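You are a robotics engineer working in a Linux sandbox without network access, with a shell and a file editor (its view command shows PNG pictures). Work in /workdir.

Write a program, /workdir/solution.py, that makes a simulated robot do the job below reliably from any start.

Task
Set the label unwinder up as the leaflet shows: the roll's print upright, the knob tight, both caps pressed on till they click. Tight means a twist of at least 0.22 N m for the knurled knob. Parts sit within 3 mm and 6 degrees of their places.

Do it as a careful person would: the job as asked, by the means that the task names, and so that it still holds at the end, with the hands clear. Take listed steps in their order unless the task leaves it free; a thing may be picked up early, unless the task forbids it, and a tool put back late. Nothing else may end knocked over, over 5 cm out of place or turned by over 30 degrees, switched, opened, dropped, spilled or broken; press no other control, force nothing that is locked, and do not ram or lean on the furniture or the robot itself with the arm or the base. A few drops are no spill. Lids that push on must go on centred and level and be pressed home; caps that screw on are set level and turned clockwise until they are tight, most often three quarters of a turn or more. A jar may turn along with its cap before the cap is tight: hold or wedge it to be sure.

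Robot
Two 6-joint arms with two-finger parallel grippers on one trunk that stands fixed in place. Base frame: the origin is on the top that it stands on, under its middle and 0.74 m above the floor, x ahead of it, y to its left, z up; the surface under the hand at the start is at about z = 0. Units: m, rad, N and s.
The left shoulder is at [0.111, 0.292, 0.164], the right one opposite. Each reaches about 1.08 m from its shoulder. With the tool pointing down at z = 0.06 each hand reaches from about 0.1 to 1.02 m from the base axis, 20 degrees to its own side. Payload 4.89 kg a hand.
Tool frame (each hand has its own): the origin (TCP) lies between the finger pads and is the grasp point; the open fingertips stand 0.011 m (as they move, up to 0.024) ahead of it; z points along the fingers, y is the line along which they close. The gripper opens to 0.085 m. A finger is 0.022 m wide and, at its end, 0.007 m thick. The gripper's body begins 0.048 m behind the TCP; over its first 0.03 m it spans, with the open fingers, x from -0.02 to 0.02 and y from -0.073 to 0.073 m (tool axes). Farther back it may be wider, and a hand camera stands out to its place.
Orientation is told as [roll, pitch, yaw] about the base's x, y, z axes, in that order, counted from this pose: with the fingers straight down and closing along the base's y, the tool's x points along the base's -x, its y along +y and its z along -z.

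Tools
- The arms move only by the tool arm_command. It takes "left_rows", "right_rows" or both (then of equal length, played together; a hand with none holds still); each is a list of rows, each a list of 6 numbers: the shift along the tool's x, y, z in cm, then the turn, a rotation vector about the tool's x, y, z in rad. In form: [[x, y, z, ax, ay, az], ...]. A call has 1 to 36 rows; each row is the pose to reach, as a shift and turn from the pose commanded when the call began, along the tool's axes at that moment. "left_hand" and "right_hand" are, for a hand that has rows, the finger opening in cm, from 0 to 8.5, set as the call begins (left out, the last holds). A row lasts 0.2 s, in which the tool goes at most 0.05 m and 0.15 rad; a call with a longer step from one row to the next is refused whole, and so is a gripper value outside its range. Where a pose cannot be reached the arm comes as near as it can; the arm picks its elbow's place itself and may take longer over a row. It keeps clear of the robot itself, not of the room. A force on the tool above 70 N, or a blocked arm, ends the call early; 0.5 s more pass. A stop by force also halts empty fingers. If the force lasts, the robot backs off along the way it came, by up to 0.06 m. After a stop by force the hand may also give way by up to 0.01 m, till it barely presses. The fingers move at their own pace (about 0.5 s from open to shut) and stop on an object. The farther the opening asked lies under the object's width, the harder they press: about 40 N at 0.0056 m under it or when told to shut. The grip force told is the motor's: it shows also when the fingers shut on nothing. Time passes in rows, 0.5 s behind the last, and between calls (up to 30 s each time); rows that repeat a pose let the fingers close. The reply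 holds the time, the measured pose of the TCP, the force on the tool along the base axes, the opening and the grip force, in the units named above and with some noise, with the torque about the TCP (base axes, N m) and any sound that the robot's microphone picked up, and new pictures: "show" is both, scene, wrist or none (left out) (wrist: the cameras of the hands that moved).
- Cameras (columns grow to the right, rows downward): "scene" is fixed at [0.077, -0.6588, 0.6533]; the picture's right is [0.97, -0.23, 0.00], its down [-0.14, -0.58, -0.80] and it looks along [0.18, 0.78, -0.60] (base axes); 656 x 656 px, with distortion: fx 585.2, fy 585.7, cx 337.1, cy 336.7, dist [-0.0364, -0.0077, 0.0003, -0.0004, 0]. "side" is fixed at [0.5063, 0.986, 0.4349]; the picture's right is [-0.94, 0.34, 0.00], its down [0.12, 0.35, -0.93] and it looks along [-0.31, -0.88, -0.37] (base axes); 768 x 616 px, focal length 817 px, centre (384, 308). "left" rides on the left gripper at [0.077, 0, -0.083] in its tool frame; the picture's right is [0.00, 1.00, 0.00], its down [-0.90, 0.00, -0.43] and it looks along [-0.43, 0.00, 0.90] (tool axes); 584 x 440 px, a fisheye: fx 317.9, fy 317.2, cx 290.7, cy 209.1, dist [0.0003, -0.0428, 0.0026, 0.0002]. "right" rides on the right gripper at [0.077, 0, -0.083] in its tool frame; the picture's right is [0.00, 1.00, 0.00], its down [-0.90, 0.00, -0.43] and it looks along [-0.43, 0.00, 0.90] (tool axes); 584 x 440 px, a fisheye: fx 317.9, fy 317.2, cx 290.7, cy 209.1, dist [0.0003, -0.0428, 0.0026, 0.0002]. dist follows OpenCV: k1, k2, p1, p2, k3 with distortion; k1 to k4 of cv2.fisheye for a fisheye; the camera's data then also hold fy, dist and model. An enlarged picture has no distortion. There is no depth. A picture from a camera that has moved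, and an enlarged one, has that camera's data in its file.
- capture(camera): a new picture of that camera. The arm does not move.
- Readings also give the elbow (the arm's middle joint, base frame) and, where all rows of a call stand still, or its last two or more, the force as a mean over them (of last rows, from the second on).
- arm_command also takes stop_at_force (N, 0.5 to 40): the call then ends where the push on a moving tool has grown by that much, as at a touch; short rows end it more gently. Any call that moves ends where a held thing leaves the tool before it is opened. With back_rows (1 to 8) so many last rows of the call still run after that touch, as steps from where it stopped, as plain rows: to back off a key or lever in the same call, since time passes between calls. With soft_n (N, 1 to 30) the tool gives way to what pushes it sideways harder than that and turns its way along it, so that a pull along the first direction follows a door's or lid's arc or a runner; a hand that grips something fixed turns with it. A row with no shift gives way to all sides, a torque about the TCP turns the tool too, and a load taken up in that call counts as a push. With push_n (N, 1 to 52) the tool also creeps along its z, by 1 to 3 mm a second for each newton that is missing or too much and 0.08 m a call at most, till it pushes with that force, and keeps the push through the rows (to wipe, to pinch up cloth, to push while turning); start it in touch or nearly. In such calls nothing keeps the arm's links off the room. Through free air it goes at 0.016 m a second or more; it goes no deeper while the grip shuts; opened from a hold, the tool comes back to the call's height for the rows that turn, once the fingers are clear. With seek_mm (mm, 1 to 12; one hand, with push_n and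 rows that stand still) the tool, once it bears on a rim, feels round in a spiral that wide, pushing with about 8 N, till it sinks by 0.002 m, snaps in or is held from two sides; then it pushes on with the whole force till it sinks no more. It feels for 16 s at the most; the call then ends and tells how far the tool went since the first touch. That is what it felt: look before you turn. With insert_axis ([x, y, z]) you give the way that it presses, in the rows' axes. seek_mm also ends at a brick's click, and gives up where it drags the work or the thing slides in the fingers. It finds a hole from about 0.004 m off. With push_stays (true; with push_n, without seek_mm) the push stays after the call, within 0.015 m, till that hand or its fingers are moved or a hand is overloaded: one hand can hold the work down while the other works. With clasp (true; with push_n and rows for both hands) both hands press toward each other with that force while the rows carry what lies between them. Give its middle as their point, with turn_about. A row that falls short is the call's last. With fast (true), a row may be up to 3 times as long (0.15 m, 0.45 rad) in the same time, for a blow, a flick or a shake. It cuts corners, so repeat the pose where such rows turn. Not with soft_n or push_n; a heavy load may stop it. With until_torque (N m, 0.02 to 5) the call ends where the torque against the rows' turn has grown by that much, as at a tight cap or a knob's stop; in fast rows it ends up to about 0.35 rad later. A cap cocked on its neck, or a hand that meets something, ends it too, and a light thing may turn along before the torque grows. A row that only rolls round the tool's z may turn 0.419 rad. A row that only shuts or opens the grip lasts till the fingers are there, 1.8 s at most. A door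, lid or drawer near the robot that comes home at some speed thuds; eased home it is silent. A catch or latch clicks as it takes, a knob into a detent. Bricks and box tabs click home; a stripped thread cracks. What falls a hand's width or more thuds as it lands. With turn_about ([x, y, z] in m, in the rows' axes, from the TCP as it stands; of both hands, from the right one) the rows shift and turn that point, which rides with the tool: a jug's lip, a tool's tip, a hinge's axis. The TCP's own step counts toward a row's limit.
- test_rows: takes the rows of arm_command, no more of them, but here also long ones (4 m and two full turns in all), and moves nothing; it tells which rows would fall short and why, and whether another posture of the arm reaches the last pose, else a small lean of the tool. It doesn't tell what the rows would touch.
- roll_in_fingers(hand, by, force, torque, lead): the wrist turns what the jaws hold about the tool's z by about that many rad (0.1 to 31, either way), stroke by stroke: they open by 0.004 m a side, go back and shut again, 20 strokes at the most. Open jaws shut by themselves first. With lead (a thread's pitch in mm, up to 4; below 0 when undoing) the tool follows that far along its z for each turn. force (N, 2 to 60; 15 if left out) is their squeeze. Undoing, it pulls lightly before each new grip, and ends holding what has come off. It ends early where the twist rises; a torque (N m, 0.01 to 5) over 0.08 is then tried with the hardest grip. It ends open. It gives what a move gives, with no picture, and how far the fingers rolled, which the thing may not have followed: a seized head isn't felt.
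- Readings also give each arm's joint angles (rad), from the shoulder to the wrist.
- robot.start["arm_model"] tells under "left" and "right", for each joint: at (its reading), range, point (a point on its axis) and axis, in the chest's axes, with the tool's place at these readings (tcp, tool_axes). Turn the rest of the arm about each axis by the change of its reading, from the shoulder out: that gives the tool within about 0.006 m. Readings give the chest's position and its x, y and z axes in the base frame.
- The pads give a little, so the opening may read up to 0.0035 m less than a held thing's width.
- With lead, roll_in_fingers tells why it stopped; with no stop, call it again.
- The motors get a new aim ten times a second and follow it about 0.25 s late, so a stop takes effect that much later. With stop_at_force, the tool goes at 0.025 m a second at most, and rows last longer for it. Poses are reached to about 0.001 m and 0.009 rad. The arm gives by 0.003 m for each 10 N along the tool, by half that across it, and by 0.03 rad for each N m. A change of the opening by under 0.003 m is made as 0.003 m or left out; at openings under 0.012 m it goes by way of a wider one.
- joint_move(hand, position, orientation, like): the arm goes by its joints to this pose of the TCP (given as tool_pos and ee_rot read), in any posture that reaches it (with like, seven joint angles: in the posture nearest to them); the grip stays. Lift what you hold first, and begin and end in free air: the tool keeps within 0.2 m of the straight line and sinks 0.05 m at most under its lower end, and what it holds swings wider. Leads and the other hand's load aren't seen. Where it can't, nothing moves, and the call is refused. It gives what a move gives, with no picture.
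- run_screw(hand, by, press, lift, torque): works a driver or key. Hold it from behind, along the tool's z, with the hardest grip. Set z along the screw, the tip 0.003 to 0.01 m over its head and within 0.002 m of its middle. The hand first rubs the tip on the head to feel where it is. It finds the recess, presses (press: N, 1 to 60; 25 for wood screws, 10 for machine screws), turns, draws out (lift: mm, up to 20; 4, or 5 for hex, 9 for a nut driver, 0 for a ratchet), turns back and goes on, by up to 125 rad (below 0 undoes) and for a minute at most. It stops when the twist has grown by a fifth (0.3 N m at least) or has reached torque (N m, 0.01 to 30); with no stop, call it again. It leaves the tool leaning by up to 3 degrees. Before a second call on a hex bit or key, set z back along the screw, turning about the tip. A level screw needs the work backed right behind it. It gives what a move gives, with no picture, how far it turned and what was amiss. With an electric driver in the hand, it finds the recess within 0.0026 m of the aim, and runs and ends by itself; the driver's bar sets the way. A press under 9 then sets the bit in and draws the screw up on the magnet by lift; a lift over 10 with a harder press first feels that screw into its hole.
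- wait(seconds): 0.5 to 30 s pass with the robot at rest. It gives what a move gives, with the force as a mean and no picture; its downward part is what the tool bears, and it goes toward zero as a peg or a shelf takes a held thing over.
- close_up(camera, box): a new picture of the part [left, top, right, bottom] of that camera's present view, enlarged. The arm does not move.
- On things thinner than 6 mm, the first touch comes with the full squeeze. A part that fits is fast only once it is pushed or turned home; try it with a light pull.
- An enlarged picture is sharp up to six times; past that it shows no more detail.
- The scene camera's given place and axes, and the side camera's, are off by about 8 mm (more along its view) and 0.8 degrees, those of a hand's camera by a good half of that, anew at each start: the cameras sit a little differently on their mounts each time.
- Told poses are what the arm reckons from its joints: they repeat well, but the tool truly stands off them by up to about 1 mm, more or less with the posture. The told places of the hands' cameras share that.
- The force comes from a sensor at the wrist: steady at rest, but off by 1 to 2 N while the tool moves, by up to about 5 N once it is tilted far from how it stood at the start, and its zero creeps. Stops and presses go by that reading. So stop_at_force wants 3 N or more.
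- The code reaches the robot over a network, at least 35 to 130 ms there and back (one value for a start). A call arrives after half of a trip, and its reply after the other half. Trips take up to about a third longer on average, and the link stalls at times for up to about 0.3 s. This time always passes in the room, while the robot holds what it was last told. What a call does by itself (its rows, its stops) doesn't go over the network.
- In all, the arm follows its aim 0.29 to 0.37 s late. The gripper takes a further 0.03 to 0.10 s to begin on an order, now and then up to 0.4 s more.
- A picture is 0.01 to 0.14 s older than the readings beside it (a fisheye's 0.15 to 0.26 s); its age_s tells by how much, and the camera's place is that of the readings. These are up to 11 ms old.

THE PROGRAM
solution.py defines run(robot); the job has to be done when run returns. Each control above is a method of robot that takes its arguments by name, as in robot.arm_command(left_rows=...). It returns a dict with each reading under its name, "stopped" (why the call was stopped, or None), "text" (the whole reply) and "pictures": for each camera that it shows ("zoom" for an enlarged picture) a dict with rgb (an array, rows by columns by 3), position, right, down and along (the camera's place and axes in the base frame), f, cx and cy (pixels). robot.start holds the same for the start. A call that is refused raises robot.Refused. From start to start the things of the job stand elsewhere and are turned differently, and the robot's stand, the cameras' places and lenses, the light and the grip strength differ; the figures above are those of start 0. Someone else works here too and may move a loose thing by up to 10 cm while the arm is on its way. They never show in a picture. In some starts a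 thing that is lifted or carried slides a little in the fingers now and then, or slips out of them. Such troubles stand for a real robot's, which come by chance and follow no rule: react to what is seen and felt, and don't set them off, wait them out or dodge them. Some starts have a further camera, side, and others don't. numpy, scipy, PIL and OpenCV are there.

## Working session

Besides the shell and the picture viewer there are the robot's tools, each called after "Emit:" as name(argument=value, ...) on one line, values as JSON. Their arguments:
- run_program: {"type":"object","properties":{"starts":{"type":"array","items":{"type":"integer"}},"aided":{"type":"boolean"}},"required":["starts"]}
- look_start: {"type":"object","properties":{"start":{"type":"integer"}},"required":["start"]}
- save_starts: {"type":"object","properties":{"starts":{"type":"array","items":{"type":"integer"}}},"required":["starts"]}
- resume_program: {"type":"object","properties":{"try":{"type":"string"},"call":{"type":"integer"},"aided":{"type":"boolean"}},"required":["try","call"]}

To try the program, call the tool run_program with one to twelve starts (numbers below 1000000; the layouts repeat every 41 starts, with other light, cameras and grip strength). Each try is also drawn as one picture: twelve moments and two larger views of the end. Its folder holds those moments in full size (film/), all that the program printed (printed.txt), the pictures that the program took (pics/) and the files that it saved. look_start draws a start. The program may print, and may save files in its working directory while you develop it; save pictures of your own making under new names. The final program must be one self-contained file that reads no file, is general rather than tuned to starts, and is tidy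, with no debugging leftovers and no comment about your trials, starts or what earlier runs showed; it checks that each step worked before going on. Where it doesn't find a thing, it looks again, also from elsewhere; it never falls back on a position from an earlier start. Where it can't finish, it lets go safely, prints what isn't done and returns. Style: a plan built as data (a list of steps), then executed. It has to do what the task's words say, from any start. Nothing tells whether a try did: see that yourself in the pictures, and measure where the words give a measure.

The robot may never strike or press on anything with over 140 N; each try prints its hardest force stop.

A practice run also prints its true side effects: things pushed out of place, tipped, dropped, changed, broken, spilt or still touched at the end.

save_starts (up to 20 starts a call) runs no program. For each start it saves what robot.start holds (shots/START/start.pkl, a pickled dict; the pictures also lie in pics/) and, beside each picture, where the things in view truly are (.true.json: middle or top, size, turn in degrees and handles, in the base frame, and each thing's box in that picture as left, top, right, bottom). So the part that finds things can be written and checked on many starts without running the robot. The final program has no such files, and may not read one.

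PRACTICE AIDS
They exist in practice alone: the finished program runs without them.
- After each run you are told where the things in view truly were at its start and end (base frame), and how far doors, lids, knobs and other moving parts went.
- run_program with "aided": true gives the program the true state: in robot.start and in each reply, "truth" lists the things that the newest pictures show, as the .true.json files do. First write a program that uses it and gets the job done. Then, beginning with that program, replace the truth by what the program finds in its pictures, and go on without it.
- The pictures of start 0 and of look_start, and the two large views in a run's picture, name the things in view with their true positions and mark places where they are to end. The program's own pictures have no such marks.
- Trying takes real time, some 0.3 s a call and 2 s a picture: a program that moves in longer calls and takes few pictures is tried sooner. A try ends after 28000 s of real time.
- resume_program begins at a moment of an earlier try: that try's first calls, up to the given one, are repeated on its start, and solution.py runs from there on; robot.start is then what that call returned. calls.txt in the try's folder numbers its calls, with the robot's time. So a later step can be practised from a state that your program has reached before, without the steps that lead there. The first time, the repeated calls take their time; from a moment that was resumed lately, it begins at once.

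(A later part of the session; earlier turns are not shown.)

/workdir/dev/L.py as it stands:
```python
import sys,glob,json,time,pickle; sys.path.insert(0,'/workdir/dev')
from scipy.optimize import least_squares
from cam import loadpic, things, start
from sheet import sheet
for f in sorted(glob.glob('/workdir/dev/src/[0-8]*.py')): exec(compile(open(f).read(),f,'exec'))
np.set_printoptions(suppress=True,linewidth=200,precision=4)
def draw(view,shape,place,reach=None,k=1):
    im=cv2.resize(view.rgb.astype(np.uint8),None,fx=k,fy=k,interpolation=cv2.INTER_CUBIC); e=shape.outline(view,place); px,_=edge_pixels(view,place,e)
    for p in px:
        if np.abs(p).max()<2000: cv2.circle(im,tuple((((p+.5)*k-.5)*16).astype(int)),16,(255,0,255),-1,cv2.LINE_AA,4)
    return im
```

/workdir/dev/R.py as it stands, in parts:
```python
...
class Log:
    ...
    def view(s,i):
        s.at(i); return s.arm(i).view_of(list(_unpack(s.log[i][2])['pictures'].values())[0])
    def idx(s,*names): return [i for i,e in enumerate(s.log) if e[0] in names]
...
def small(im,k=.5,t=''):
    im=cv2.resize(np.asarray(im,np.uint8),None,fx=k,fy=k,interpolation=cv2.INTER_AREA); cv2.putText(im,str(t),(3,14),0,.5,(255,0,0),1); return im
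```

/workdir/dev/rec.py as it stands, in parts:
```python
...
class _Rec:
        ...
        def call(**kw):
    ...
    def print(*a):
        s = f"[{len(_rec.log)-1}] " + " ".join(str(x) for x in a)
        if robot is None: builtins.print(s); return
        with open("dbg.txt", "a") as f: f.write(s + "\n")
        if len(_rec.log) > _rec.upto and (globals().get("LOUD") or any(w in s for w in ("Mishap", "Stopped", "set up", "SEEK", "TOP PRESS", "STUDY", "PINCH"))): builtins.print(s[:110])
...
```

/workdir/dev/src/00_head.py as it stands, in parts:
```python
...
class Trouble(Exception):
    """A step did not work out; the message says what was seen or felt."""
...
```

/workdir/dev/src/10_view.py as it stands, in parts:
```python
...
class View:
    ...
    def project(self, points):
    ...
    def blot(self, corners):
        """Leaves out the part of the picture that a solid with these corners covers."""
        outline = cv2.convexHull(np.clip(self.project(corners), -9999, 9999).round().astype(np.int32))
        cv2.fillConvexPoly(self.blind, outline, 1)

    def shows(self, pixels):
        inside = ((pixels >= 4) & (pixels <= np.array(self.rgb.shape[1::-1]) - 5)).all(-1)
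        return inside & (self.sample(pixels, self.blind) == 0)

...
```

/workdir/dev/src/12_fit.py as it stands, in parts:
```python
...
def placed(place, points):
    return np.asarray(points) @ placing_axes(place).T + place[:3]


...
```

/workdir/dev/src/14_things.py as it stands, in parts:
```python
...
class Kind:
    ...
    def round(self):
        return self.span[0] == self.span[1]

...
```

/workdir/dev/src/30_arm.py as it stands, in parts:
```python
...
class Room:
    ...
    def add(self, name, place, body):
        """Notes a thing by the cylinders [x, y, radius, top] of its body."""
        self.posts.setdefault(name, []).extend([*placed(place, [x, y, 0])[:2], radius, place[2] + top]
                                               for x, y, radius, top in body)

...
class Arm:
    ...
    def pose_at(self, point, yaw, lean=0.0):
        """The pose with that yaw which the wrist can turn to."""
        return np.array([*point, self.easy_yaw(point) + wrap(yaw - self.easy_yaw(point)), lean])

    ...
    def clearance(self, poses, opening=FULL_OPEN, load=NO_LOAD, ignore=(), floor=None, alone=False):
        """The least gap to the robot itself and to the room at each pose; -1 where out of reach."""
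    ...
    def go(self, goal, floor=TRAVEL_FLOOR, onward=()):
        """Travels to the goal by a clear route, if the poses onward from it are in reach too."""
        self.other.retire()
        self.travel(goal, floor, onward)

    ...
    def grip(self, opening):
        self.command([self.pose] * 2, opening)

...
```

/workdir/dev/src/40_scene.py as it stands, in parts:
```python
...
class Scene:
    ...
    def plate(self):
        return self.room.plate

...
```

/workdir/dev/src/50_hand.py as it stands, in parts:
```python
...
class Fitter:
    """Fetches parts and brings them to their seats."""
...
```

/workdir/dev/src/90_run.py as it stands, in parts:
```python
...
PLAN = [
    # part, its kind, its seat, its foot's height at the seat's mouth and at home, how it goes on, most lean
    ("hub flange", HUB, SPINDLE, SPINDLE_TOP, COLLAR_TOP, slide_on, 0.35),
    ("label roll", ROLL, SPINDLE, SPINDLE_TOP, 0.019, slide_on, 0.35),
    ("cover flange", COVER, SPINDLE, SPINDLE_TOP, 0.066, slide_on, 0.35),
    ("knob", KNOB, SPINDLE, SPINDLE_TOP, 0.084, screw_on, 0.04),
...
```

View /workdir/runs/041_start619/film.png

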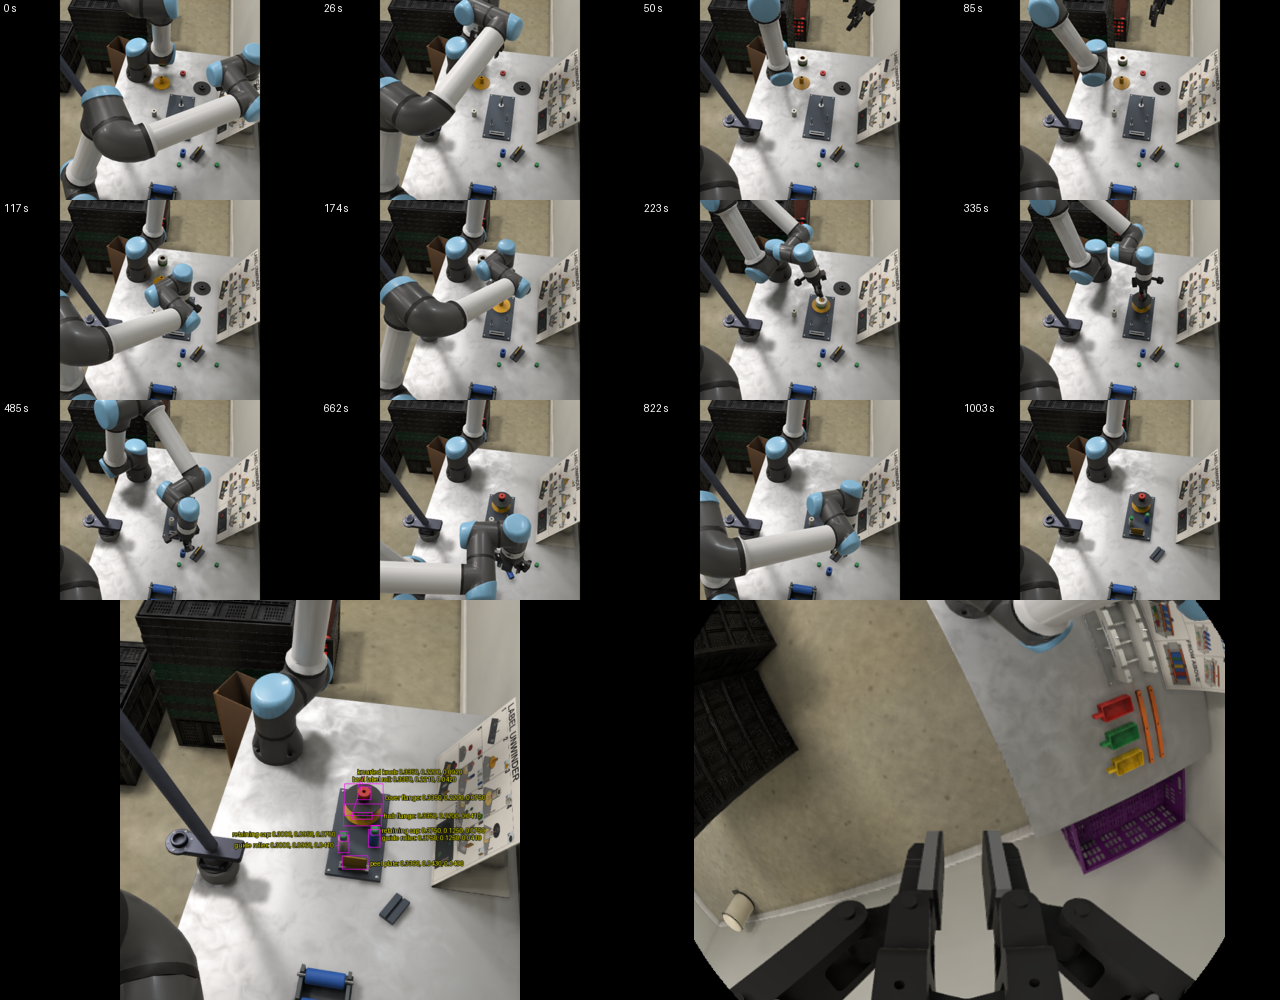

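```bash
cd /workdir/dev; cat drop_tail.py; echo ------; cat near_tail.py; echo -----; cat seat_tail.py; sed -n 1,200p /workdir/runs/041_start619/dbg.txt | tail -62 | cut -c1-170
```

```text
# ---- dev only: stage drops
DROP = {"label roll", "knob", "white roller", "blue roller", "white roller's cap", "blue roller's cap", "peel plate"}
_present = Fitter.present
_dropped = set()
def _drop_present(self, arm, step):
    name = step.part.name
    if name in DROP and name not in _dropped:
        _dropped.add(name)
        rng = np.random.default_rng(int(abs(self.scene.plate[1]) * 1e6) + len(_dropped))
        spots = self.free_spots(HUB, arm.pose[:3])[:25]
        for _ in range(40):
            spot = spots[rng.integers(len(spots))]
            lean = rng.choice([-0.7, 0.87, 1.2, 1.2]) if name != "label roll" else 1.2
            pose = arm.pose_at(spot + [0, 0, rng.uniform(0.09, 0.11) if name != "label roll" else 0.085], rng.uniform(-3, 3), lean)
            if arm.clearance(pose, arm.opening, arm.load, alone=True)[0] < 0.01: continue
            try: arm.go(pose, floor=0.0)
            except NoWay: continue
            arm.grip(step.part.kind.width + 0.02)
            arm.rig.call("wait", seconds=1.5)
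            raise Trouble(f"staged drop of {name}")
    _present(self, arm, step)
Fitter.present = _drop_present
------

# ---- dev only: stage drops near the seat
DROP = {"hub flange", "label roll", "cover flange", "knob"}
_present = Fitter.present
_dropped = set()
def _drop_present(self, arm, step):
    name = step.part.name
    if name in DROP and name not in _dropped:
        _dropped.add(name)
        rng = np.random.default_rng(int(abs(self.scene.plate[1]) * 1e6) + len(_dropped))
        _, home = self.seat_pose(arm, arm.hold, step)
        way = unit(np.r_[(arm.pose - home)[:2], 0]) * rng.uniform(0.012, 0.05)
        arm.go(shifted(home, way + (0.105 - step.home) * UP))
        arm.grip(step.part.kind.width + 0.02)
        reply = arm.rig.call("wait", seconds=1.5)
        print("SEEK fell", round(norm(way), 3), [(t["centre"], t["tilt"]) for t in reply["truth"] if name[:3] in t["name"] or name in t["name"]])
        raise Trouble(f"staged drop of {name}")
    _present(self, arm, step)
Fitter.present = _drop_present
del PLAN[4:]
-----

# ---- dev only: let each part fall onto its seat
_lower, _dropped = lower, set()
def lower(fitter, arm, height, slack, force):
    name = arm.hold.part.name
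    if name not in _dropped:
        _dropped.add(name)
        arm.probe(shifted(arm.pose, -0.012 * UP), 3)
        arm.grip(arm.hold.part.kind.width + 0.02)
        raise Trouble(f"staged: {name} let go at the mouth")
    return _lower(fitter, arm, height, slack, force)
[54] CAL left 4 [ 0.3352  0.1552 -1.5724] [-0.0031 -0.0009 -0.0055 -0.0043 -0.0075 -0.0021] 0.67
[72] CAL right 4 [ 0.3351  0.1547 -1.5706] [-0.0016 -0.0032  0.0042 -0.0044 -0.0032  0.0075] 0.7
[204]    traces [[0.877, 0.396, -0.093, 2.08], [0.608, 0.321, -0.442, 0.0], [0.603, 0.322, -0.256, 0.0], [0.598, 0.323, -0.313, 0.0], [0.534, 0.285, -0.313, 3.12]]
[207]    traces [[0.879, 0.395, -0.092, 2.08], [0.608, 0.32, -0.321, 0.0], [0.558, 0.317, -0.263, 0.0], [0.497, 0.272, -0.265, 0.0], [0.392, 0.279, -0.316, 2.96]]
[218]    STUDY blue roller 4 [ 0.3955 -0.0917  0.0136] [0.0082 1.5755 2.103 ] 0.68
[228]    PINCH blue roller right [ 0.3939 -0.0926  0.0253  0.5323 -0.15  ] 0.05 0.05
[244]    traces [[0.87, 0.419, -0.146, 2.08], [0.582, 0.321, -0.31, 0.0], [0.583, 0.318, -0.251, 0.0], [0.584, 0.317, -0.377, 0.0], [0.538, 0.281, -0.436, 0.08]]
[247]    traces [[0.872, 0.419, -0.146, 2.08]]
[258]    STUDY blue roller 4 [ 0.4196 -0.1459  0.0127] [-0.0217  1.5694  2.106 ] 0.6
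[261] blue roller right [ 0.4226 -0.1511  0.0284 -1.0355  0.    ] [ 0.      1.5708 -1.0355]
[262]    measure [ 0.4069 -0.124  -1.0339] 0.54
[265]    measure [ 0.4064 -0.1239 -1.0349] 0.79
[266]    closed 0.0248 34.7
[267]    measure [ 0.4059 -0.1242 -1.0317] 0.74
[272]    hold [ 0.1  0.  -0.1] -0.1 0.0 [0.73 0.71] 
[274]    set down [ 0.275  -0.1453  0.013   0.      1.5708  0.    ] 9.99999999999994e-05
[286]    traces [[0.915, 0.3, -0.145, 0.0], [0.564, 0.291, -0.252, 0.0], [0.56, 0.329, -0.309, 3.12], [0.584, 0.33, -0.243, 0.0], [0.553, 0.33, -0.378, 0.0]]
[289]    traces [[0.892, 0.301, -0.146, 0.0], [0.634, 0.333, -0.315, 0.08], [0.453, 0.335, -0.257, 0.0], [0.431, 0.338, -0.356, 0.0], [0.345, 0.314, -0.245, 0.0]]
[300]    STUDY blue roller 4 [ 0.3006 -0.1457  0.0128] [0.0072 1.5658 3.1422] 0.66
[304] blue roller right [ 0.3165 -0.1457  0.0278  3.1421 -0.5   ] [ 0.     -1.5708 -3.1411]
[305]    measure [ 0.2757 -0.1462 -3.1369] 0.86
[308]    measure [ 0.2759 -0.1462 -3.1358] 0.84
[309]    closed 0.0252 34.8
[310]    measure [ 0.2757 -0.1476  3.1539] 0.84
[315]    hold [-0.5  0.  -0.3] -0.1 0.9 [0.84 0.94] 
[317]    set down [ 0.415  -0.144   0.0027  0.     -0.2068  2.8798] 0.0003431382634767749
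[330]    traces [[0.957, 0.416, -0.144, 0.0], [0.579, 0.322, -0.31, 0.0], [0.571, 0.319, -0.247, 0.0], [0.547, 0.317, -0.377, 0.0], [0.585, 0.318, -0.436, 3.12]]
[333]    traces [[0.967, 0.414, -0.144, 0.0]]
[344]    STUDY blue roller 4 [ 0.4152 -0.144   0.0249] [ 0.0034 -0.0018  0.0114] 0.85
[347] blue roller right [ 0.4152 -0.144   0.0434 -0.9908  0.    ] [ 0.      0.     -0.9908]
[348]    measure [ 0.4153 -0.144  -0.9908] 0.95
[351]    measure [ 0.4151 -0.144  -0.9908] 0.89
[352]    closed 0.026 35.9
[353]    measure [ 0.4153 -0.1437 -0.992 ] 0.88
[357]    hold [-1.   0.   0.3] 0.2 0.7 [0.85 0.79] 
[359]    lower True 0.1 None
[362]    at seat [-0.1 -0.7  0.5 -0.6  2.1  0. ] 0.87
[365] white roller's cap right [ 0.368  -0.1119  0.0267  0.5236  0.    ] [0.     0.     0.5236]
[367]    measure [ 0.3655 -0.111   0.5236] 0.88
[370]    measure [ 0.3653 -0.1112  0.5236] 0.92
[371]    closed 0.0196 35.7
[372]    measure [ 0.3657 -0.1115  0.527 ] 0.95
[376]    hold [0.1 0.  0.5] -0.2 0.5 [0.94 0.94] 
[378]    lower False -0.5 snap
[381]    at seat [-0.2 -0.2  1.1  0.9  3.7  0. ] 0.74
[384] blue roller's cap right [ 0.5379 -0.0873  0.0267  0.2618  0.    ] [0.     0.     0.2618]
[386]    measure [ 0.5406 -0.0847  0.2618] 0.86
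[389]    measure [ 0.5401 -0.085   0.2618] 0.94
[390]    closed 0.0196 35.8
[391]    measure [ 0.5404 -0.0863  0.26  ] 0.96
[395]    hold [-0.4  0.  -0.2] -0.2 0.6 [0.92 0.91] 
[397]    lower True -0.2 snap
[400]    at seat [-0.  -0.4  1.1  1.9  4.3  0. ] 0.83
[403] peel plate right [ 0.4445 -0.0498  0.0619  1.04    0.    ] [0.   0.   1.04]
[405]    measure [ 0.4456 -0.0469  1.0327] 0.75
[408]    measure [ 0.4457 -0.0472  1.0364] 0.88
[409]    closed 0.0028 30.4
[410]    measure [ 0.4454 -0.047   1.0366] 0.64
[414]    hold [0.4 0.  0.2] 0.1 0.7 [0.8  0.73] 
[416]    lower True -0.3 None
[419]    at seat [-2.4 -0.5  3.7  2.  20.3  0. ] 0.89
[419] The label unwinder is set up.
```

```bash
cd /workdir/dev; cat > pins_tail.py <<'EOF'

# ---- dev only: stage drops among the pins and by the plate's edge
DROP = {"knob", "white roller", "blue roller", "white roller's cap", "blue roller's cap"}
_present = Fitter.present
_dropped = set()
def _drop_present(self, arm, step):
    name = step.part.name
    if name in DROP and name not in _dropped:
        _dropped.add(name)
        rng = np.random.default_rng(int(abs(self.scene.plate[1]) * 1e6) + len(_dropped))
        for _ in range(200):
            spot = placed(self.scene.plate, [rng.uniform(0.0, 0.1), rng.uniform(-0.075, 0.075), 0])
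            pose = arm.pose_at(spot + [0, 0, rng.uniform(0.07, 0.12)], rng.uniform(-3, 3), rng.choice([-0.7, 0.87, 0.87]))
            if arm.clearance(pose, 0.05, arm.load, alone=True)[0] < 0.006: continue
            try: arm.go(pose, floor=0.0)
            except NoWay: continue
            arm.grip(step.part.kind.width + 0.012)
            arm.rig.call("wait", seconds=1.5)
            raise Trouble(f"staged drop of {name}")
    _present(self, arm, step)
Fitter.present = _drop_present
del PLAN[8:]
EOF
sed -i 's/del PLAN\[8:\]//' pins_tail.py; cat src/90_run.py pins_tail.py > exp_pins.py; ./build.sh dev/exp_pins.py
```

```text
(no output)
```

Emit:
run_program(starts=[1,2,3,4])

```text
start 1: the program ran to its end; ended at 2210 s after 973 calls; force stops 0; side effects: none; picture: runs/042_start1/film.png
truly, at the start (base frame, m): hub flange middle [0.061, 0.21, 0.025], turned 46.0 degrees; basil label roll middle [0.384, 0.348, 0.023], turned -122.0 degrees; cover flange middle [0.256, 0.334, 0.009], turned -152.0 degrees; guide roller middle [0.227, -0.148, 0.025], turned -160.0 degrees; guide roller middle [0.387, 0.008, 0.025], turned -82.0 degrees; peel plate middle [0.296, -0.136, 0.036], turned -122.0 degrees; knurled knob middle [0.139, 0.092, 0.009], turned 72.0 degrees; retaining cap middle [0.426, -0.235, 0.008], turned 46.0 degrees; retaining cap middle [0.106, -0.047, 0.008], turned -125.0 degrees; leaflet middle [0.566, 0.222, 0.133], turned -86.0 degrees; plate stand middle [0.296, -0.136, 0.008], turned -122.0 degrees
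truly, at the end (base frame, m): hub flange middle [0.285, 0.169, 0.041], turned 104.0 degrees; basil label roll middle [0.286, 0.169, 0.042], turned -152.0 degrees; cover flange middle [0.284, 0.17, 0.075], turned -167.0 degrees; guide roller middle [0.325, 0.074, 0.041], turned 64.0 degrees; guide roller middle [0.251, 0.045, 0.041], turned -71.0 degrees; peel plate middle [0.285, -0.007, 0.04], turned -180.0 degrees; knurled knob middle [0.285, 0.17, 0.092], turned -119.0 degrees; retaining cap middle [0.25, 0.045, 0.075], turned -39.0 degrees; retaining cap middle [0.325, 0.075, 0.075], turned -28.0 degrees
[106]    STUDY hub flange 4 [0.0146 0.1435 0.002 ] [-0.0029 -0.001   0.0678] 0.72
[187] Mishap: staged drop of knob.
[213]    STUDY knob 4 [0.2604 0.0852 0.0191] [-0.0027  3.1541  6.0128] 0.72
[255]    STUDY knob 4 [0.1504 0.0346 0.009 ] [-0.002   3.1248  4.7038] 0.69
[298]    STUDY knob 4 [0.1177 0.0779 0.0175] [0.0069 1.5641 5.5066] 0.69
[341]    STUDY knob 4 [0.148  0.0466 0.0092] [ 0.0296 -0.0273  4.6956] 0.58
[383] Mishap: staged drop of white roller.
[413]    STUDY white roller 4 [0.3275 0.0195 0.0236] [-0.006   1.5767  5.6278] 0.68
[418]    PINCH white roller right [0.3275 0.0195 0.0354 0.9154 0.    ] 0.05 0.0499
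[448]    STUDY white roller 4 [0.415  0.0096 0.0135] [-0.0042  1.5682  2.4812] 0.69
[492]    STUDY white roller 4 [ 0.4513 -0.0505  0.0258] [0.0005 0.004  0.0202] 0.76
[525] Mishap: staged drop of blue roller.
[551]    STUDY blue roller 4 [0.3886 0.1105 0.0136] [0.004  1.5633 1.2567] 0.61
[598]    STUDY blue roller 4 [0.4202 0.1297 0.0256] [-0.0057  0.0002  0.0144] 0.6
[631] Mishap: staged drop of white roller's cap.
[661]    STUDY white roller's cap 4 [0.1924 0.0134 0.01  ] [0.0049 1.538  0.7122] 0.57
[698]    STUDY white roller's cap 4 [0.192  0.0143 0.0108] [0.0063 1.5572 0.7155] 0.6
[740]    STUDY white roller's cap 4 [ 0.1493 -0.015   0.0102] [-0.0186  1.5286  1.5505] 0.66
[783]    STUDY white roller's cap 4 [0.1492 0.0482 0.0088] [-0.0011 -0.0036  2.6183] 0.63
[817] Mishap: staged drop of blue roller's cap.
[843]    STUDY blue roller's cap 4 [0.2252 0.0414 0.0207] [0.0029 1.5222 1.5257] 0.54
[853]    PINCH blue roller's cap left [ 0.2229  0.0415  0.0373 -0.0452 -0.15  ] 0.016 0.0156
[883]    STUDY blue roller's cap 4 [0.1491 0.0743 0.0101] [-0.0079  1.5889  1.5194] 0.59
[932]    STUDY blue roller's cap 4 [0.1477 0.1363 0.0087] [ 0.003  -0.0021  2.3585] 0.89
[969] The label unwinder is set up.

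start 2: the program ran to its end; ended at 1855 s after 843 calls; force stops 0; side effects: none; picture: runs/042_start2/film.png
truly, at the start (base frame, m): hub flange middle [0.136, 0.043, 0.025], turned 170.0 degrees; basil label roll middle [0.219, 0.259, 0.023], turned -48.0 degrees; cover flange middle [0.569, 0.384, 0.009], turned -36.0 degrees; guide roller middle [0.283, -0.134, 0.025], turned -5.0 degrees; guide roller middle [0.358, -0.166, 0.025], turned 85.0 degrees; peel plate middle [0.449, -0.189, 0.036], turned -98.0 degrees; knurled knob middle [0.323, 0.326, 0.009], turned -65.0 degrees; retaining cap middle [0.443, -0.068, 0.008], turned 102.0 degrees; retaining cap middle [0.467, 0.02, 0.008], turned -24.0 degrees; leaflet middle [0.609, 0.053, 0.133], turned -88.0 degrees; plate stand middle [0.449, -0.189, 0.008], turned -98.0 degrees; thick roller middle [0.31, -0.342, 0.03], turned -90.0 degrees
truly, at the end (base frame, m): hub flange middle [0.335, 0.121, 0.041], turned 170.0 degrees; basil label roll middle [0.335, 0.121, 0.042], turned -62.0 degrees; cover flange middle [0.336, 0.12, 0.075], turned -81.0 degrees; guide roller middle [0.375, 0.025, 0.041], turned 61.0 degrees; guide roller middle [0.3, -0.005, 0.041], turned 100.0 degrees; peel plate middle [0.449, -0.189, 0.036], turned -98.0 degrees; knurled knob middle [0.335, 0.12, 0.092], turned -1.0 degrees; retaining cap middle [0.3, -0.005, 0.075], turned 131.0 degrees; retaining cap middle [0.053, 0.022, 0.01], turned 156.0 degrees
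[104]    STUDY hub flange 4 [0.2015 0.0081 0.0018] [-0.0039  0.0002  1.6282] 0.63
[180] Mishap: staged drop of knob.
[205]    STUDY knob 4 [ 0.0431 -0.0692  0.0082] [ 0.0123 -0.0321  5.4701] 0.43
[257]    STUDY knob 4 [ 0.0426 -0.0686  0.0087] [-0.0093  0.0194  2.6206] 0.8
[299]    STUDY knob 4 [ 0.1206 -0.095   0.0088] [-0.0395  0.0025  0.5401] 0.66
[341] Mishap: staged drop of white roller.
[372]    STUDY white roller 4 [-0.0296 -0.0604  0.0001] [0.0491 1.3429 3.1525] 0.19
[385]    STUDY white roller 4 [0.0705 0.0427 0.0136] [-0.0008  1.58    4.3068] 0.55
[427]    STUDY white roller 4 [0.1187 0.1466 0.0253] [0.0021 0.0007 0.0172] 0.84
[460] Mishap: staged drop of blue roller.
[486]    STUDY blue roller 4 [0.1713 0.0564 0.013 ] [0.0224 1.5688 0.6893] 0.69
[530]    STUDY blue roller 4 [0.178  0.0568 0.0135] [-0.0169  1.5649  1.0416] 0.65
[572]    STUDY blue roller 4 [0.1522 0.0008 0.0255] [-0.001  -0.0002  0.0229] 0.82
[606] Mishap: staged drop of white roller's cap.
[632]    STUDY white roller's cap 4 [0.3948 0.0141 0.0203] [0.0102 1.5497 0.8319] 0.62
[642]    PINCH white roller's cap left [ 0.3948  0.0141  0.0357 -0.4773  0.    ] 0.0206 0.016
[672]    STUDY white roller's cap 4 [ 0.4585 -0.0386  0.0104] [0.0128 1.5482 1.1175] 0.73
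[714]    STUDY white roller's cap 4 [ 0.4795 -0.035   0.0083] [0.0012 0.0029 2.1005] 0.76
[747] Mishap: staged drop of blue roller's cap.
[839] Mishap: the blue roller's cap is not to be seen.
[839] Stopped: the blue roller's cap could not be fitted. Not done: blue roller's cap, peel plate.

start 3: the program ran to its end; ended at 2037 s after 898 calls; force stops 0; side effects: none; picture: runs/042_start3/film.png
truly, at the start (base frame, m): hub flange middle [0.114, 0.272, 0.025], turned 178.0 degrees; basil label roll middle [0.199, 0.145, 0.023], turned -116.0 degrees; cover flange middle [0.331, 0.222, 0.009], turned -96.0 degrees; guide roller middle [0.272, -0.151, 0.025], turned 51.0 degrees; guide roller middle [0.313, -0.284, 0.025], turned -3.0 degrees; peel plate middle [0.398, -0.215, 0.036], turned -69.0 degrees; knurled knob middle [0.287, 0.422, 0.009], turned -72.0 degrees; retaining cap middle [0.215, -0.258, 0.008], turned -23.0 degrees; retaining cap middle [0.208, -0.106, 0.008], turned -122.0 degrees; leaflet middle [0.611, 0.127, 0.133], turned -93.0 degrees; plate stand middle [0.398, -0.215, 0.008], turned -69.0 degrees
truly, at the end (base frame, m): hub flange middle [0.335, 0.07, 0.041], turned 159.0 degrees; basil label roll middle [0.336, 0.07, 0.042], turned -117.0 degrees; cover flange middle [0.335, 0.07, 0.075], turned -95.0 degrees; guide roller middle [0.376, -0.025, 0.041], turned 61.0 degrees; guide roller middle [0.3, -0.055, 0.041], turned 124.0 degrees; peel plate middle [0.335, -0.107, 0.04], turned 0.0 degrees; knurled knob middle [0.335, 0.07, 0.092], turned 103.0 degrees; retaining cap middle [0.375, -0.025, 0.075], turned -129.0 degrees; retaining cap middle [0.3, -0.055, 0.075], turned 90.0 degrees
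[146] Mishap: staged drop of knob.
[173]    STUDY knob 4 [0.3567 0.0036 0.0189] [-0.0177  0.002   2.3636] 0.55
[184] Mishap: the right arm was stopped on its way: stopped in row 7 (right hand): the held thing left the too
[210]    STUDY knob 4 [0.4589 0.0441 0.009 ] [0.0103 3.1458 4.7096] 0.67
[223] Mishap: the right arm was stopped on its way: stopped in row 16 (right hand): the held thing left the to
[249]    STUDY knob 4 [ 0.6333 -0.2475  0.0171] [0.0227 1.5571 4.9948] 0.66
[292]    STUDY knob 4 [ 0.2112 -0.2048  0.0174] [0.0025 1.5744 2.6167] 0.67
[334]    STUDY knob 4 [ 0.1513 -0.1716  0.0089] [ 0.0112 -0.0093  5.5013] 0.71
[381] Mishap: staged drop of white roller.
[408]    STUDY white roller 4 [ 0.5721 -0.3923  0.0123] [-0.0042  1.5751  3.5981] 0.47
[456]    STUDY white roller 4 [ 0.3304 -0.2968  0.0136] [-0.0042  1.5766  3.1382] 0.59
[503]    STUDY white roller 4 [ 0.2748 -0.2953  0.0251] [-0.001  -0.0009 -0.0016] 0.72
[536] Mishap: staged drop of blue roller.
[566]    STUDY blue roller 4 [ 0.3375 -0.0443  0.0227] [-0.0126  1.5754  2.3079] 0.63
[608]    STUDY blue roller 4 [ 0.4835 -0.1453  0.0245] [-0.0032  0.0009  0.0049] 0.88
[641] Mishap: staged drop of white roller's cap.
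[667]    STUDY white roller's cap 4 [ 0.4221 -0.0765  0.008 ] [-0.007  -0.0065  4.976 ] 0.94
[701] Mishap: staged drop of blue roller's cap.
[727]    STUDY blue roller's cap 4 [ 0.2159 -0.1153  0.0102] [-0.0132  1.5715  3.5459] 0.66
[743] Mishap: something is in the way under the blue roller's cap.
[769]    STUDY blue roller's cap 4 [ 0.1655 -0.1942  0.0081] [-0.0035  3.1445  1.3155] 0.56
[814]    STUDY blue roller's cap 4 [ 0.1756 -0.2367  0.0102] [0.0022 1.5548 0.2451] 0.72
[857]    STUDY blue roller's cap 4 [ 0.242  -0.2356  0.008 ] [-0.0003  0.0031  0.5332] 0.79
[894] The label unwinder is set up.

start 4: the program ran to its end; ended at 2209 s after 1003 calls; force stops 0; side effects: none; picture: runs/042_start4/film.png
truly, at the start (base frame, m): hub flange middle [0.205, 0.367, 0.025], turned 165.0 degrees; basil label roll middle [0.185, 0.523, 0.023], turned 22.0 degrees; cover flange middle [0.438, 0.365, 0.009], turned -99.0 degrees; guide roller middle [0.377, -0.059, 0.025], turned 9.0 degrees; guide roller middle [0.203, 0.14, 0.025], turned 90.0 degrees; peel plate middle [0.446, -0.046, 0.036], turned -121.0 degrees; knurled knob middle [0.318, 0.452, 0.009], turned -11.0 degrees; retaining cap middle [0.54, -0.084, 0.008], turned 30.0 degrees; retaining cap middle [0.366, -0.11, 0.008], turned -101.0 degrees; plate stand middle [0.446, -0.046, 0.008], turned -121.0 degrees; thick roller middle [0.31, -0.242, 0.03], turned -90.0 degrees; leaflet middle [0.625, 0.239, 0.133], turned -90.0 degrees
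truly, at the end (base frame, m): hub flange middle [0.335, 0.22, 0.041], turned 180.0 degrees; basil label roll middle [0.335, 0.22, 0.042], turned -174.0 degrees; cover flange middle [0.335, 0.219, 0.075], turned -128.0 degrees; guide roller middle [0.375, 0.125, 0.041], turned 0.0 degrees; guide roller middle [0.299, 0.095, 0.041], turned -75.0 degrees; peel plate middle [0.335, 0.043, 0.04], turned 180.0 degrees; knurled knob middle [0.335, 0.22, 0.092], turned -124.0 degrees; retaining cap middle [0.375, 0.125, 0.075], turned 79.0 degrees; retaining cap middle [0.3, 0.095, 0.075], turned -127.0 degrees
[149] Mishap: staged drop of knob.
[175]    STUDY knob 4 [0.3566 0.0879 0.0187] [0.0282 0.0172 1.8378] 0.72
[217] Mishap: staged drop of white roller.
[247]    STUDY white roller 4 [0.2172 0.1635 0.012 ] [0.0001 1.5509 5.4742] 0.54
[296]    STUDY white roller 4 [0.1751 0.2177 0.0256] [0.0025 0.0017 0.0102] 0.69
[329] Mishap: staged drop of blue roller.
[359]    STUDY blue roller 4 [0.4563 0.025  0.0135] [0.0036 1.5648 2.708 ] 0.71
[406]    STUDY blue roller 4 [ 0.3295 -0.0574  0.0134] [0.0092 1.5696 5.5013] 0.71
[448]    STUDY blue roller 4 [ 0.3035 -0.0588  0.0252] [-0.0042  0.0033  0.0053] 0.8
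[482] Mishap: staged drop of white roller's cap.
[512]    STUDY white roller's cap 4 [0.3734 0.0893 0.0183] [0.02   3.1364 3.153 ] 0.59
[559]    STUDY white roller's cap 4 [ 0.3017 -0.0578  0.0104] [0.0132 1.5667 2.3521] 0.63
[601]    STUDY white roller's cap 4 [ 0.2709 -0.0246  0.0083] [ 0.0035 -0.0025  5.2329] 0.89
[635] Mishap: staged drop of blue roller's cap.
[666]    STUDY blue roller's cap 4 [0.3929 0.1975 0.0182] [0.0041 3.1486 3.6583] 0.43
[718]    STUDY blue roller's cap 4 [0.3936 0.1964 0.018 ] [0.0078 3.1367 3.4089] 0.47
[746]    STUDY blue roller's cap 4 [0.3936 0.1964 0.0182] [-0.0124  3.1462  0.0015] 0.44
[798]    STUDY blue roller's cap 4 [0.393  0.1974 0.0185] [-0.0009  3.1457  1.3074] 0.52
[835]    STUDY blue roller's cap 4 [0.3937 0.1965 0.0179] [0.0077 3.1434 2.3588] 0.47
[877]    STUDY blue roller's cap 4 [0.4503 0.1846 0.0082] [0.0177 3.1552 2.3663] 0.54
[919]    STUDY blue roller's cap 4 [0.4813 0.2406 0.0101] [-0.0076  1.5744  1.5626] 0.59
[962]    STUDY blue roller's cap 4 [0.4769 0.3091 0.0082] [-0.0078  0.0037  1.3134] 0.81
[999] The label unwinder is set up.
```

```bash
cd /workdir/dev; sed -n '/^\[747\]/,$p' ../runs/042_start2/dbg.txt | cut -c1-220; cat > o1.py <<'EOF'
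from R import *
L=Log('042_start2')
ims=[]
for i in L.idx('capture'):
    if i>747:
        v=L.view(i); px=v.project(np.array([[0.053,0.022,0.01]]))[0]
        im=v.rgb.astype(np.uint8).copy(); 
        if v.shows(px[None])[0]:
            cv2.circle(im,tuple(px.astype(int)),22,(255,0,255),1)
            ims.append(small(im,.75,f'{i} {v.position.round(2)}'))
print(len(ims))
while len(ims)%3: ims.append(ims[0]*0)
cv2.imwrite('o.png',np.vstack([np.hstack(ims[i:i+3]) for i in range(0,min(len(ims),12),3)])[...,::-1])
EOF
python3 o1.py
```

```text
[747] Mishap: staged drop of blue roller's cap.
[759]    traces [[0.606, 0.053, 0.023, 1.12], [0.211, 0.597, -0.072, 0.0]]
[762]    traces []
[800]    traces [[0.72, 0.054, 0.023, 0.0], [0.335, 0.123, 0.944, 0.0], [0.338, 0.128, 0.787, 1.6], [0.304, 0.114, 1.037, 2.88], [0.305, 0.12, 0.902, 3.12]]
[803]    traces []
[835]    traces [[0.928, 0.686, -0.021, 0.0], [0.721, 0.053, 0.022, 0.0], [0.386, 0.125, 1.1, 0.0], [0.33, 0.126, 0.962, 2.64], [0.341, 0.125, 1.014, 0.08]]
[839]    traces []
[839] Mishap: the blue roller's cap is not to be seen.
[839] Stopped: the blue roller's cap could not be fitted. Not done: blue roller's cap, peel plate.
12
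```

View /workdir/dev/o.png

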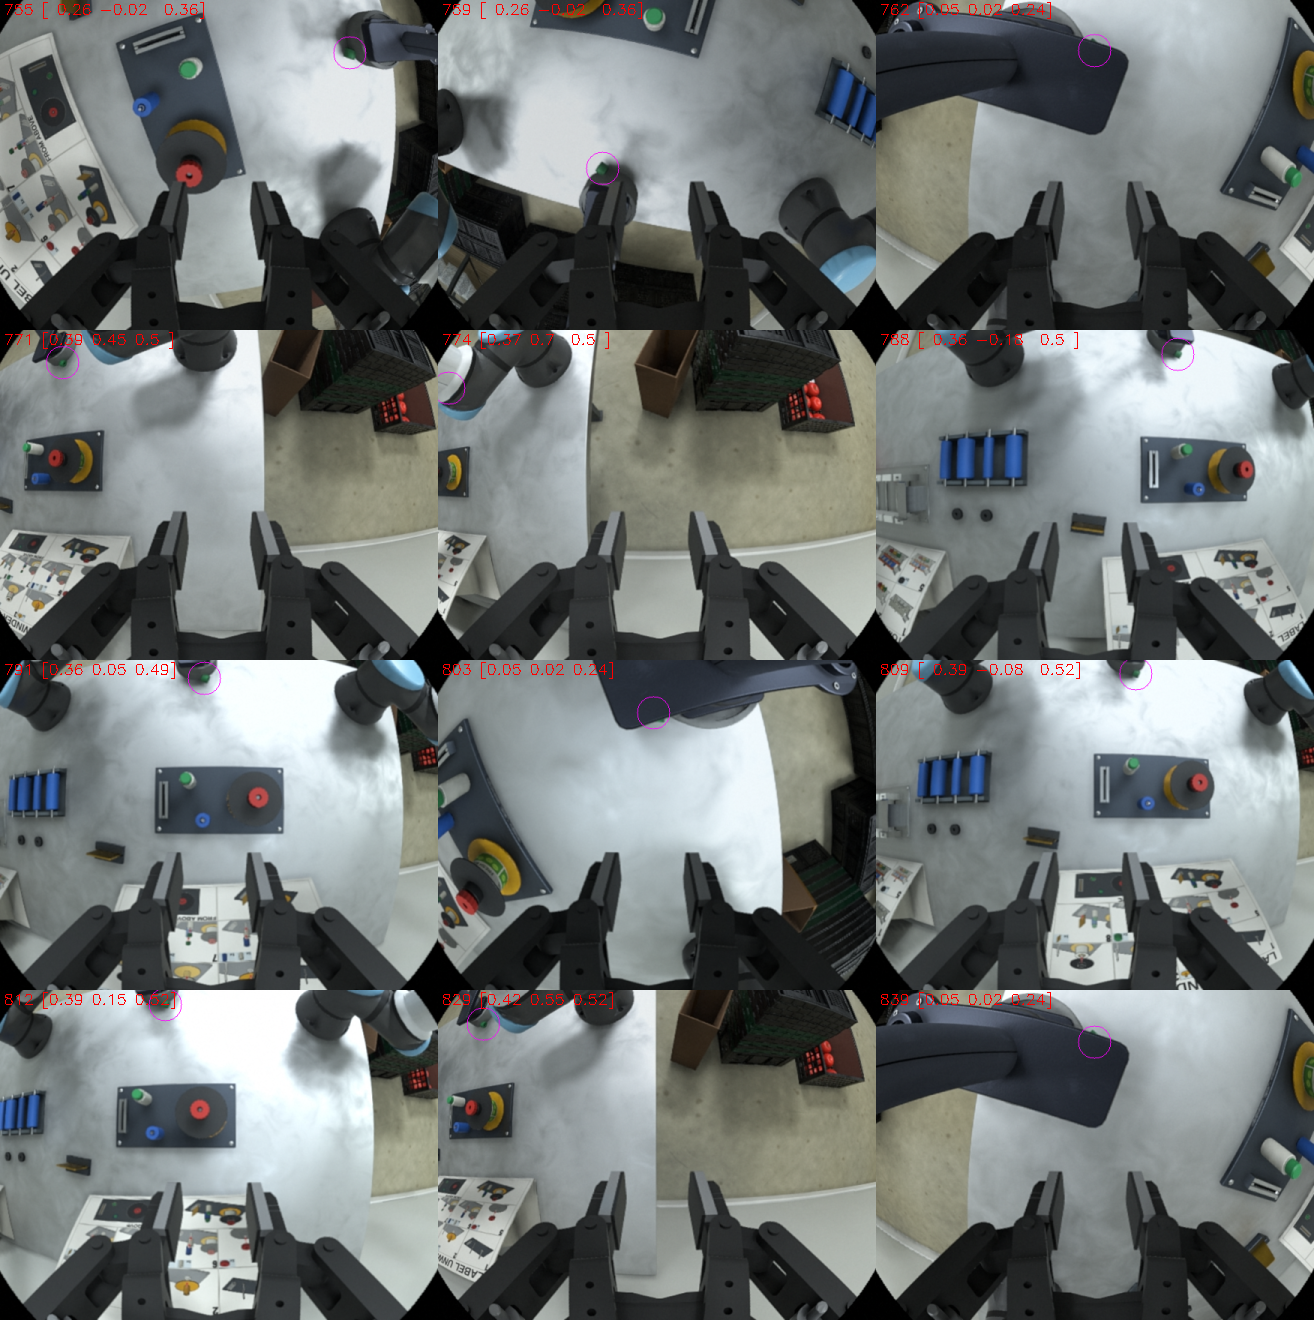

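```bash
cd /workdir/dev; cat src/10_view.py src/12_fit.py
```

```text
# ---------------------------------------------------------------- pictures

class View:
    """A picture and its camera; mount is the camera's shift and turn from where it is told to be."""

    def __init__(self, picture, mount=np.zeros(6)):
        self.picture = picture
        self.rgb = np.asarray(picture["rgb"], np.float32) if "rgb" in picture else None
        self.blind = None if self.rgb is None else np.zeros(self.rgb.shape[:2], np.uint8)
        self.remount(mount)

    def remount(self, mount):
        told = np.array([self.picture[key] for key in ("right", "down", "along")], float).T
        self.position = np.asarray(self.picture["position"], float) + told @ mount[:3]
        self.axes = told @ Rotation.from_rotvec(mount[3:]).as_matrix()
        return self

    def project(self, points):
        lens = self.picture
        x, y, z = np.moveaxis((np.asarray(points) - self.position) @ self.axes, -1, 0)
        if lens.get("model") == "fisheye":
            off_axis = np.hypot(x, y) + 1e-12
            angle = np.minimum(np.arctan2(off_axis, z), 1.3)
            scale = angle * np.polyval([*lens["dist"][::-1], 1], angle ** 2) / off_axis
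        else:
            scale = 1 / np.maximum(z, 1e-4)
        return np.stack([lens["f"] * x * scale + lens["cx"], lens.get("fy", lens["f"]) * y * scale + lens["cy"]], -1)

    def rays(self, pixels):
        lens = self.picture
        flat = (np.asarray(pixels, float) - [lens["cx"], lens["cy"]]) / [lens["f"], lens.get("fy", lens["f"])]
        if lens.get("model") == "fisheye":
            angles = np.linspace(0, 1.3, 200)
            angle = np.interp(norm(flat), angles * np.polyval([*lens["dist"][::-1], 1], angles ** 2), angles)
            flat = unit(flat) * np.tan(angle)[..., None]
        return unit(np.concatenate([flat, np.ones_like(flat[..., :1])], -1)) @ self.axes.T

    def blot(self, corners):
        """Leaves out the part of the picture that a solid with these corners covers."""
        outline = cv2.convexHull(np.clip(self.project(corners), -9999, 9999).round().astype(np.int32))
        cv2.fillConvexPoly(self.blind, outline, 1)

    def shows(self, pixels):
        inside = ((pixels >= 4) & (pixels <= np.array(self.rgb.shape[1::-1]) - 5)).all(-1)
        return inside & (self.sample(pixels, self.blind) == 0)

    def sample(self, pixels, image=None):
        """The picture's colours at an array of pixels with one or two axes."""
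        grid = np.clip(pixels, -9, 9999).astype(np.float32)
        grid = grid[None] if grid.ndim == 2 else grid
        image = self.rgb if image is None else image
        colours = cv2.remap(image, grid[..., 0], grid[..., 1], cv2.INTER_LINEAR, borderMode=cv2.BORDER_REPLICATE)
        return colours[0] if np.ndim(pixels) == 2 else colours


# ---------------------------------------------------------------- fitting shapes to edges
# A placing is [x, y, z, slant, tilt, yaw] of a thing's foot: it is turned by the yaw, then slanted
# about its own x and then tilted about its own y.

FAINTEST_EDGE = 0.12        # weaker steps in colour are taken for grain


def placing(x, y, z=0.0, yaw=0.0):
    return np.array([x, y, z, 0.0, 0.0, yaw])


def placing_axes(place):
    return Rotation.from_euler("ZXY", place[[5, 3, 4]]).as_matrix()


def placed(place, points):
    return np.asarray(points) @ placing_axes(place).T + place[:3]


def ring(radius, z, count=36, centre=(0.0, 0.0)):
    """Points on a level circle and the circle's direction at each."""
    angles = (np.arange(count) + 0.5) * 2 * np.pi / count
    return np.hstack([radius * heading(angles) + [*centre, z], heading(angles + np.pi / 2)])


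def line(start, end, count):
    """Points on a straight edge, short of its ends, and its direction at each."""
    start, end = np.array(start, float), np.array(end, float)
    points = start + ((np.arange(count) + 0.5) / count)[:, None] * (end - start)
    return np.hstack([points, np.tile(unit(end - start), (count, 1))])


@dataclass
class Shape:
    """The edges of a thing: level circles, mouths of bores, round rods with two flanks, boxes, sheets and lines."""
    rings: list = field(default_factory=list)       # x, y, radius, z, number of points
    mouths: list = field(default_factory=list)      # radius, z, 1 if it faces up or -1 if down
    rods: list = field(default_factory=list)        # x, y, radius, foot, top
    boxes: list = field(default_factory=list)       # x, half length, half width, foot, top
    sheets: list = field(default_factory=list)      # half thickness, corners [x, z] anticlockwise, yaw
    lines: list = field(default_factory=list)       # start, end, number of points
    sunk: float = -1.0                              # what lies under this height is hidden

    def edges(self, eye):
        """Points on the edges seen from the eye (in the thing's frame) with their directions."""
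        edges = [ring(radius, z, count, (x, y)) for x, y, radius, z, count in self.rings]
        edges += [ring(radius, z) for radius, z, way in self.mouths if way * unit(eye - z * UP)[2] > 0.25]
        edges += [line(*entry) for entry in self.lines]
        for x, y, radius, foot, top in self.rods:
            bearing = np.arctan2(eye[1] - y, eye[0] - x)
            spread = np.arccos(min(radius / (np.hypot(eye[0] - x, eye[1] - y) + 1e-9), 1))
            if top - foot > 0.008 and spread > 0.9:
                for flank in radius * heading([bearing - spread, bearing + spread]):
                    edges.append(line(flank + [x, y, foot], flank + [x, y, top], int((top - foot) / 0.006) + 2))
        for x, length, width, foot, top in self.boxes:
            corners = np.array([[x - length, -width, 0], [x + length, -width, 0],
                                [x + length, width, 0], [x - length, width, 0]])
            for start, end in zip(corners, np.roll(corners, -1, 0)):
                faces_eye = np.cross(end - start, UP) @ (eye - start) > 0
                z = foot if faces_eye and foot == 0 else top
                edges.append(line(start + z * UP, end + z * UP, int(np.sqrt(norm(end - start)) * 70)))
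        for half, corners, yaw in self.sheets:
            starts = np.insert(corners, 1, 0, axis=1) @ turn_z(yaw).T
            ends, across = np.roll(starts, -1, 0), half * heading(yaw + np.pi / 2)
            faces_eye = (np.cross(across, ends - starts) * (eye - starts)).sum(1) > 0
            edge_on = abs(unit(eye) @ across) < 0.3 * half
            for start, end, side, side_before in zip(starts, ends, faces_eye, np.roll(faces_eye, 1)):
                if edge_on and (side or side_before):
                    edges.append(line(start - 0.6 * across, start + 0.6 * across, 10))
                if norm(end - start) > 0.01:
                    edges += [line(start + way * across, end + way * across, 12)
                              for way in (-1, 1) if side or way * eye @ across > half ** 2]
        edges = np.vstack(edges)
        return edges[self.in_sight(edges[:, :3], eye) & (edges[:, 2] > self.sunk)]

    def in_sight(self, points, eye):
        """Which points no rod hides from the eye."""
        seen, run = np.ones(len(points), bool), eye - points
        for x, y, radius, foot, top in self.rods:
            start = points[:, :2] - [x, y]
            enters, leaves = np.sort(([[foot], [top]] - points[:, 2]) / (run[:, 2] + 1e-12), axis=0)
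            nearest = -(start * run[:, :2]).sum(1) / ((run[:, :2] ** 2).sum(1) + 1e-12)
            share = np.clip(nearest, np.maximum(enters, 0), leaves)
            seen &= (leaves < 1e-4) | (norm(start + share[:, None] * run[:, :2]) > radius - 0.0001)
        return seen

    def outline(self, view, place):
        edges = self.edges((view.position - place[:3]) @ placing_axes(place))
        return edges[view.shows(view.project(placed(place, edges[:, :3])))]


def edge_pixels(view, place, edges):
    """Where the edges lie in the picture, and their directions there."""
    pixels = view.project(placed(place, edges[:, :3]))
    return pixels, unit(view.project(placed(place, edges[:, :3] + 1e-4 * edges[:, 3:])) - pixels)


def nearest_edges(view, place, edges, reach):
    """The strongest step in colour across each edge within reach (m): found, its pixel, its normal."""
    pixels, along = edge_pixels(view, place, edges)
    across = along[:, ::-1] * [-1, 1]
    reach = max(reach * view.picture["f"] / norm(place[:3] - view.position), 1.5)
    offsets = np.arange(-int(2 * reach) - 6, int(2 * reach) + 7) / 2
    grid = pixels[:, None] + offsets[:, None] * across[:, None]
    profile = sum(view.sample(grid + shift * along[:, None]) for shift in (-2, -1, 0, 1, 2)) / 5
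    slope = norm(gaussian_filter1d(np.sqrt(profile + 8), 1.8, axis=1, order=1))
    peaks = ((slope[:, 1:-1] >= np.maximum(slope[:, :-2], FAINTEST_EDGE)) & (slope[:, 1:-1] > slope[:, 2:])
             & (np.abs(offsets[1:-1]) <= reach))
    merit = peaks * np.sqrt(slope[:, 1:-1]) * np.exp(-0.7 * (offsets[1:-1] / reach) ** 2)
    best, row = merit.argmax(1) + 1, np.arange(len(edges))
    before, at, after = slope[row, best - 1], slope[row, best], slope[row, best + 1]
    offset = offsets[best] + 0.25 * (after - before) / np.maximum(2 * at - before - after, 1e-9)
    return merit.max(1) > 0, pixels + offset[:, None] * across, across


def fit(shape, views, place, freedom, reaches, mount=None, mount_freedom=np.zeros(6)):
    """Fits a placing, and the camera's mount if it is left free, to the edges in the views.

    The freedoms tell how far each number may be off.  Gives the placing, the
    mount and the share of the shape's edges that were met.
    """
    guess = np.r_[place, np.zeros(6) if mount is None else mount]
    basis = np.diag(np.r_[freedom, mount_freedom])
    basis = basis[basis.any(1)]

    def misfits(values):
        if mount is not None:
            for view in views:
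                view.remount(values[6:])
        return np.concatenate([((view.project(placed(values[:6], points)) - pixels) * across).sum(1)
                               for view, points, pixels, across in matches])

    change = np.zeros(len(basis))
    for reach in reaches:
        values, matches, total = guess + change @ basis, [], 0
        for view in views:
            edges = shape.outline(view, values[:6])
            if len(edges) < 8:
                continue
            found, pixels, across = nearest_edges(view, values[:6], edges, reach)
            pixel_size = norm(values[:3] - view.position) / view.picture["f"]
            matches.append((view, edges[found, :3], pixels[found], across[found] * pixel_size))
            total += len(edges)
        if not matches:
            return guess[:6], guess[6:], 0.0
        gaps = misfits(values)
        slopes = np.array([misfits(values + 1e-3 * row) - gaps for row in basis]).T / 1e-3
        step = np.zeros(len(basis))
        for _ in range(8):
            weights = 1 / ((0.3 * reach) ** 2 + (gaps + slopes @ step) ** 2)
            step = -np.linalg.solve(slopes.T * weights @ slopes + np.eye(len(basis)),
                                    slopes.T * weights @ gaps + change)
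        change += step
        gaps = misfits(guess + change @ basis)
    values = guess + change @ basis
    return values[:6], values[6:], np.sum(np.abs(gaps) < 0.6 * reaches[-1]) / total


def best_fit(shape, view, starts, freedom, reach=0.003):
    """The best of the fits begun at several placings: its placing and the share of edges met."""
    reaches = [reach, 0.002, 0.001, 0.0005, 0.0003]
    place, _, met = max((fit(shape, [view], start, freedom, reaches) for start in starts), key=lambda entry: entry[2])
    return place, met


def apparent_shift(shape, view, before, after):
    """How far the shape's edges move across the view (m) between two placings."""
    points = shape.outline(view, before)[:, :3]
    pixels = norm(view.project(placed(after, points)) - view.project(placed(before, points)))
    return np.sqrt(np.mean(pixels ** 2)) * norm(before[:3] - view.position) / view.picture["f"]
```

```bash
cd /workdir/dev; cat > o1.py <<'EOF'
from R import *
L=Log('042_start2')
ims=[]
B=np.array(list(itertools.product((-0.1, 0.078), (-0.034, 0.034), (0.085, 0.1))))
for i in (755,762,803,839):
    v=L.view(i); v.blind[:]=0; v.blot(B)
    im=v.rgb.astype(np.uint8).copy()
    c,_=cv2.findContours(v.blind,0,1); cv2.drawContours(im,c,-1,(255,0,255),1)
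    ims.append(small(im,1,f'{i} {v.position.round(2)}'))
cv2.imwrite('o.png',np.vstack([np.hstack(ims[i:i+2]) for i in (0,2)])[...,::-1])
EOF
python3 o1.py
```

```text
(no output)
```

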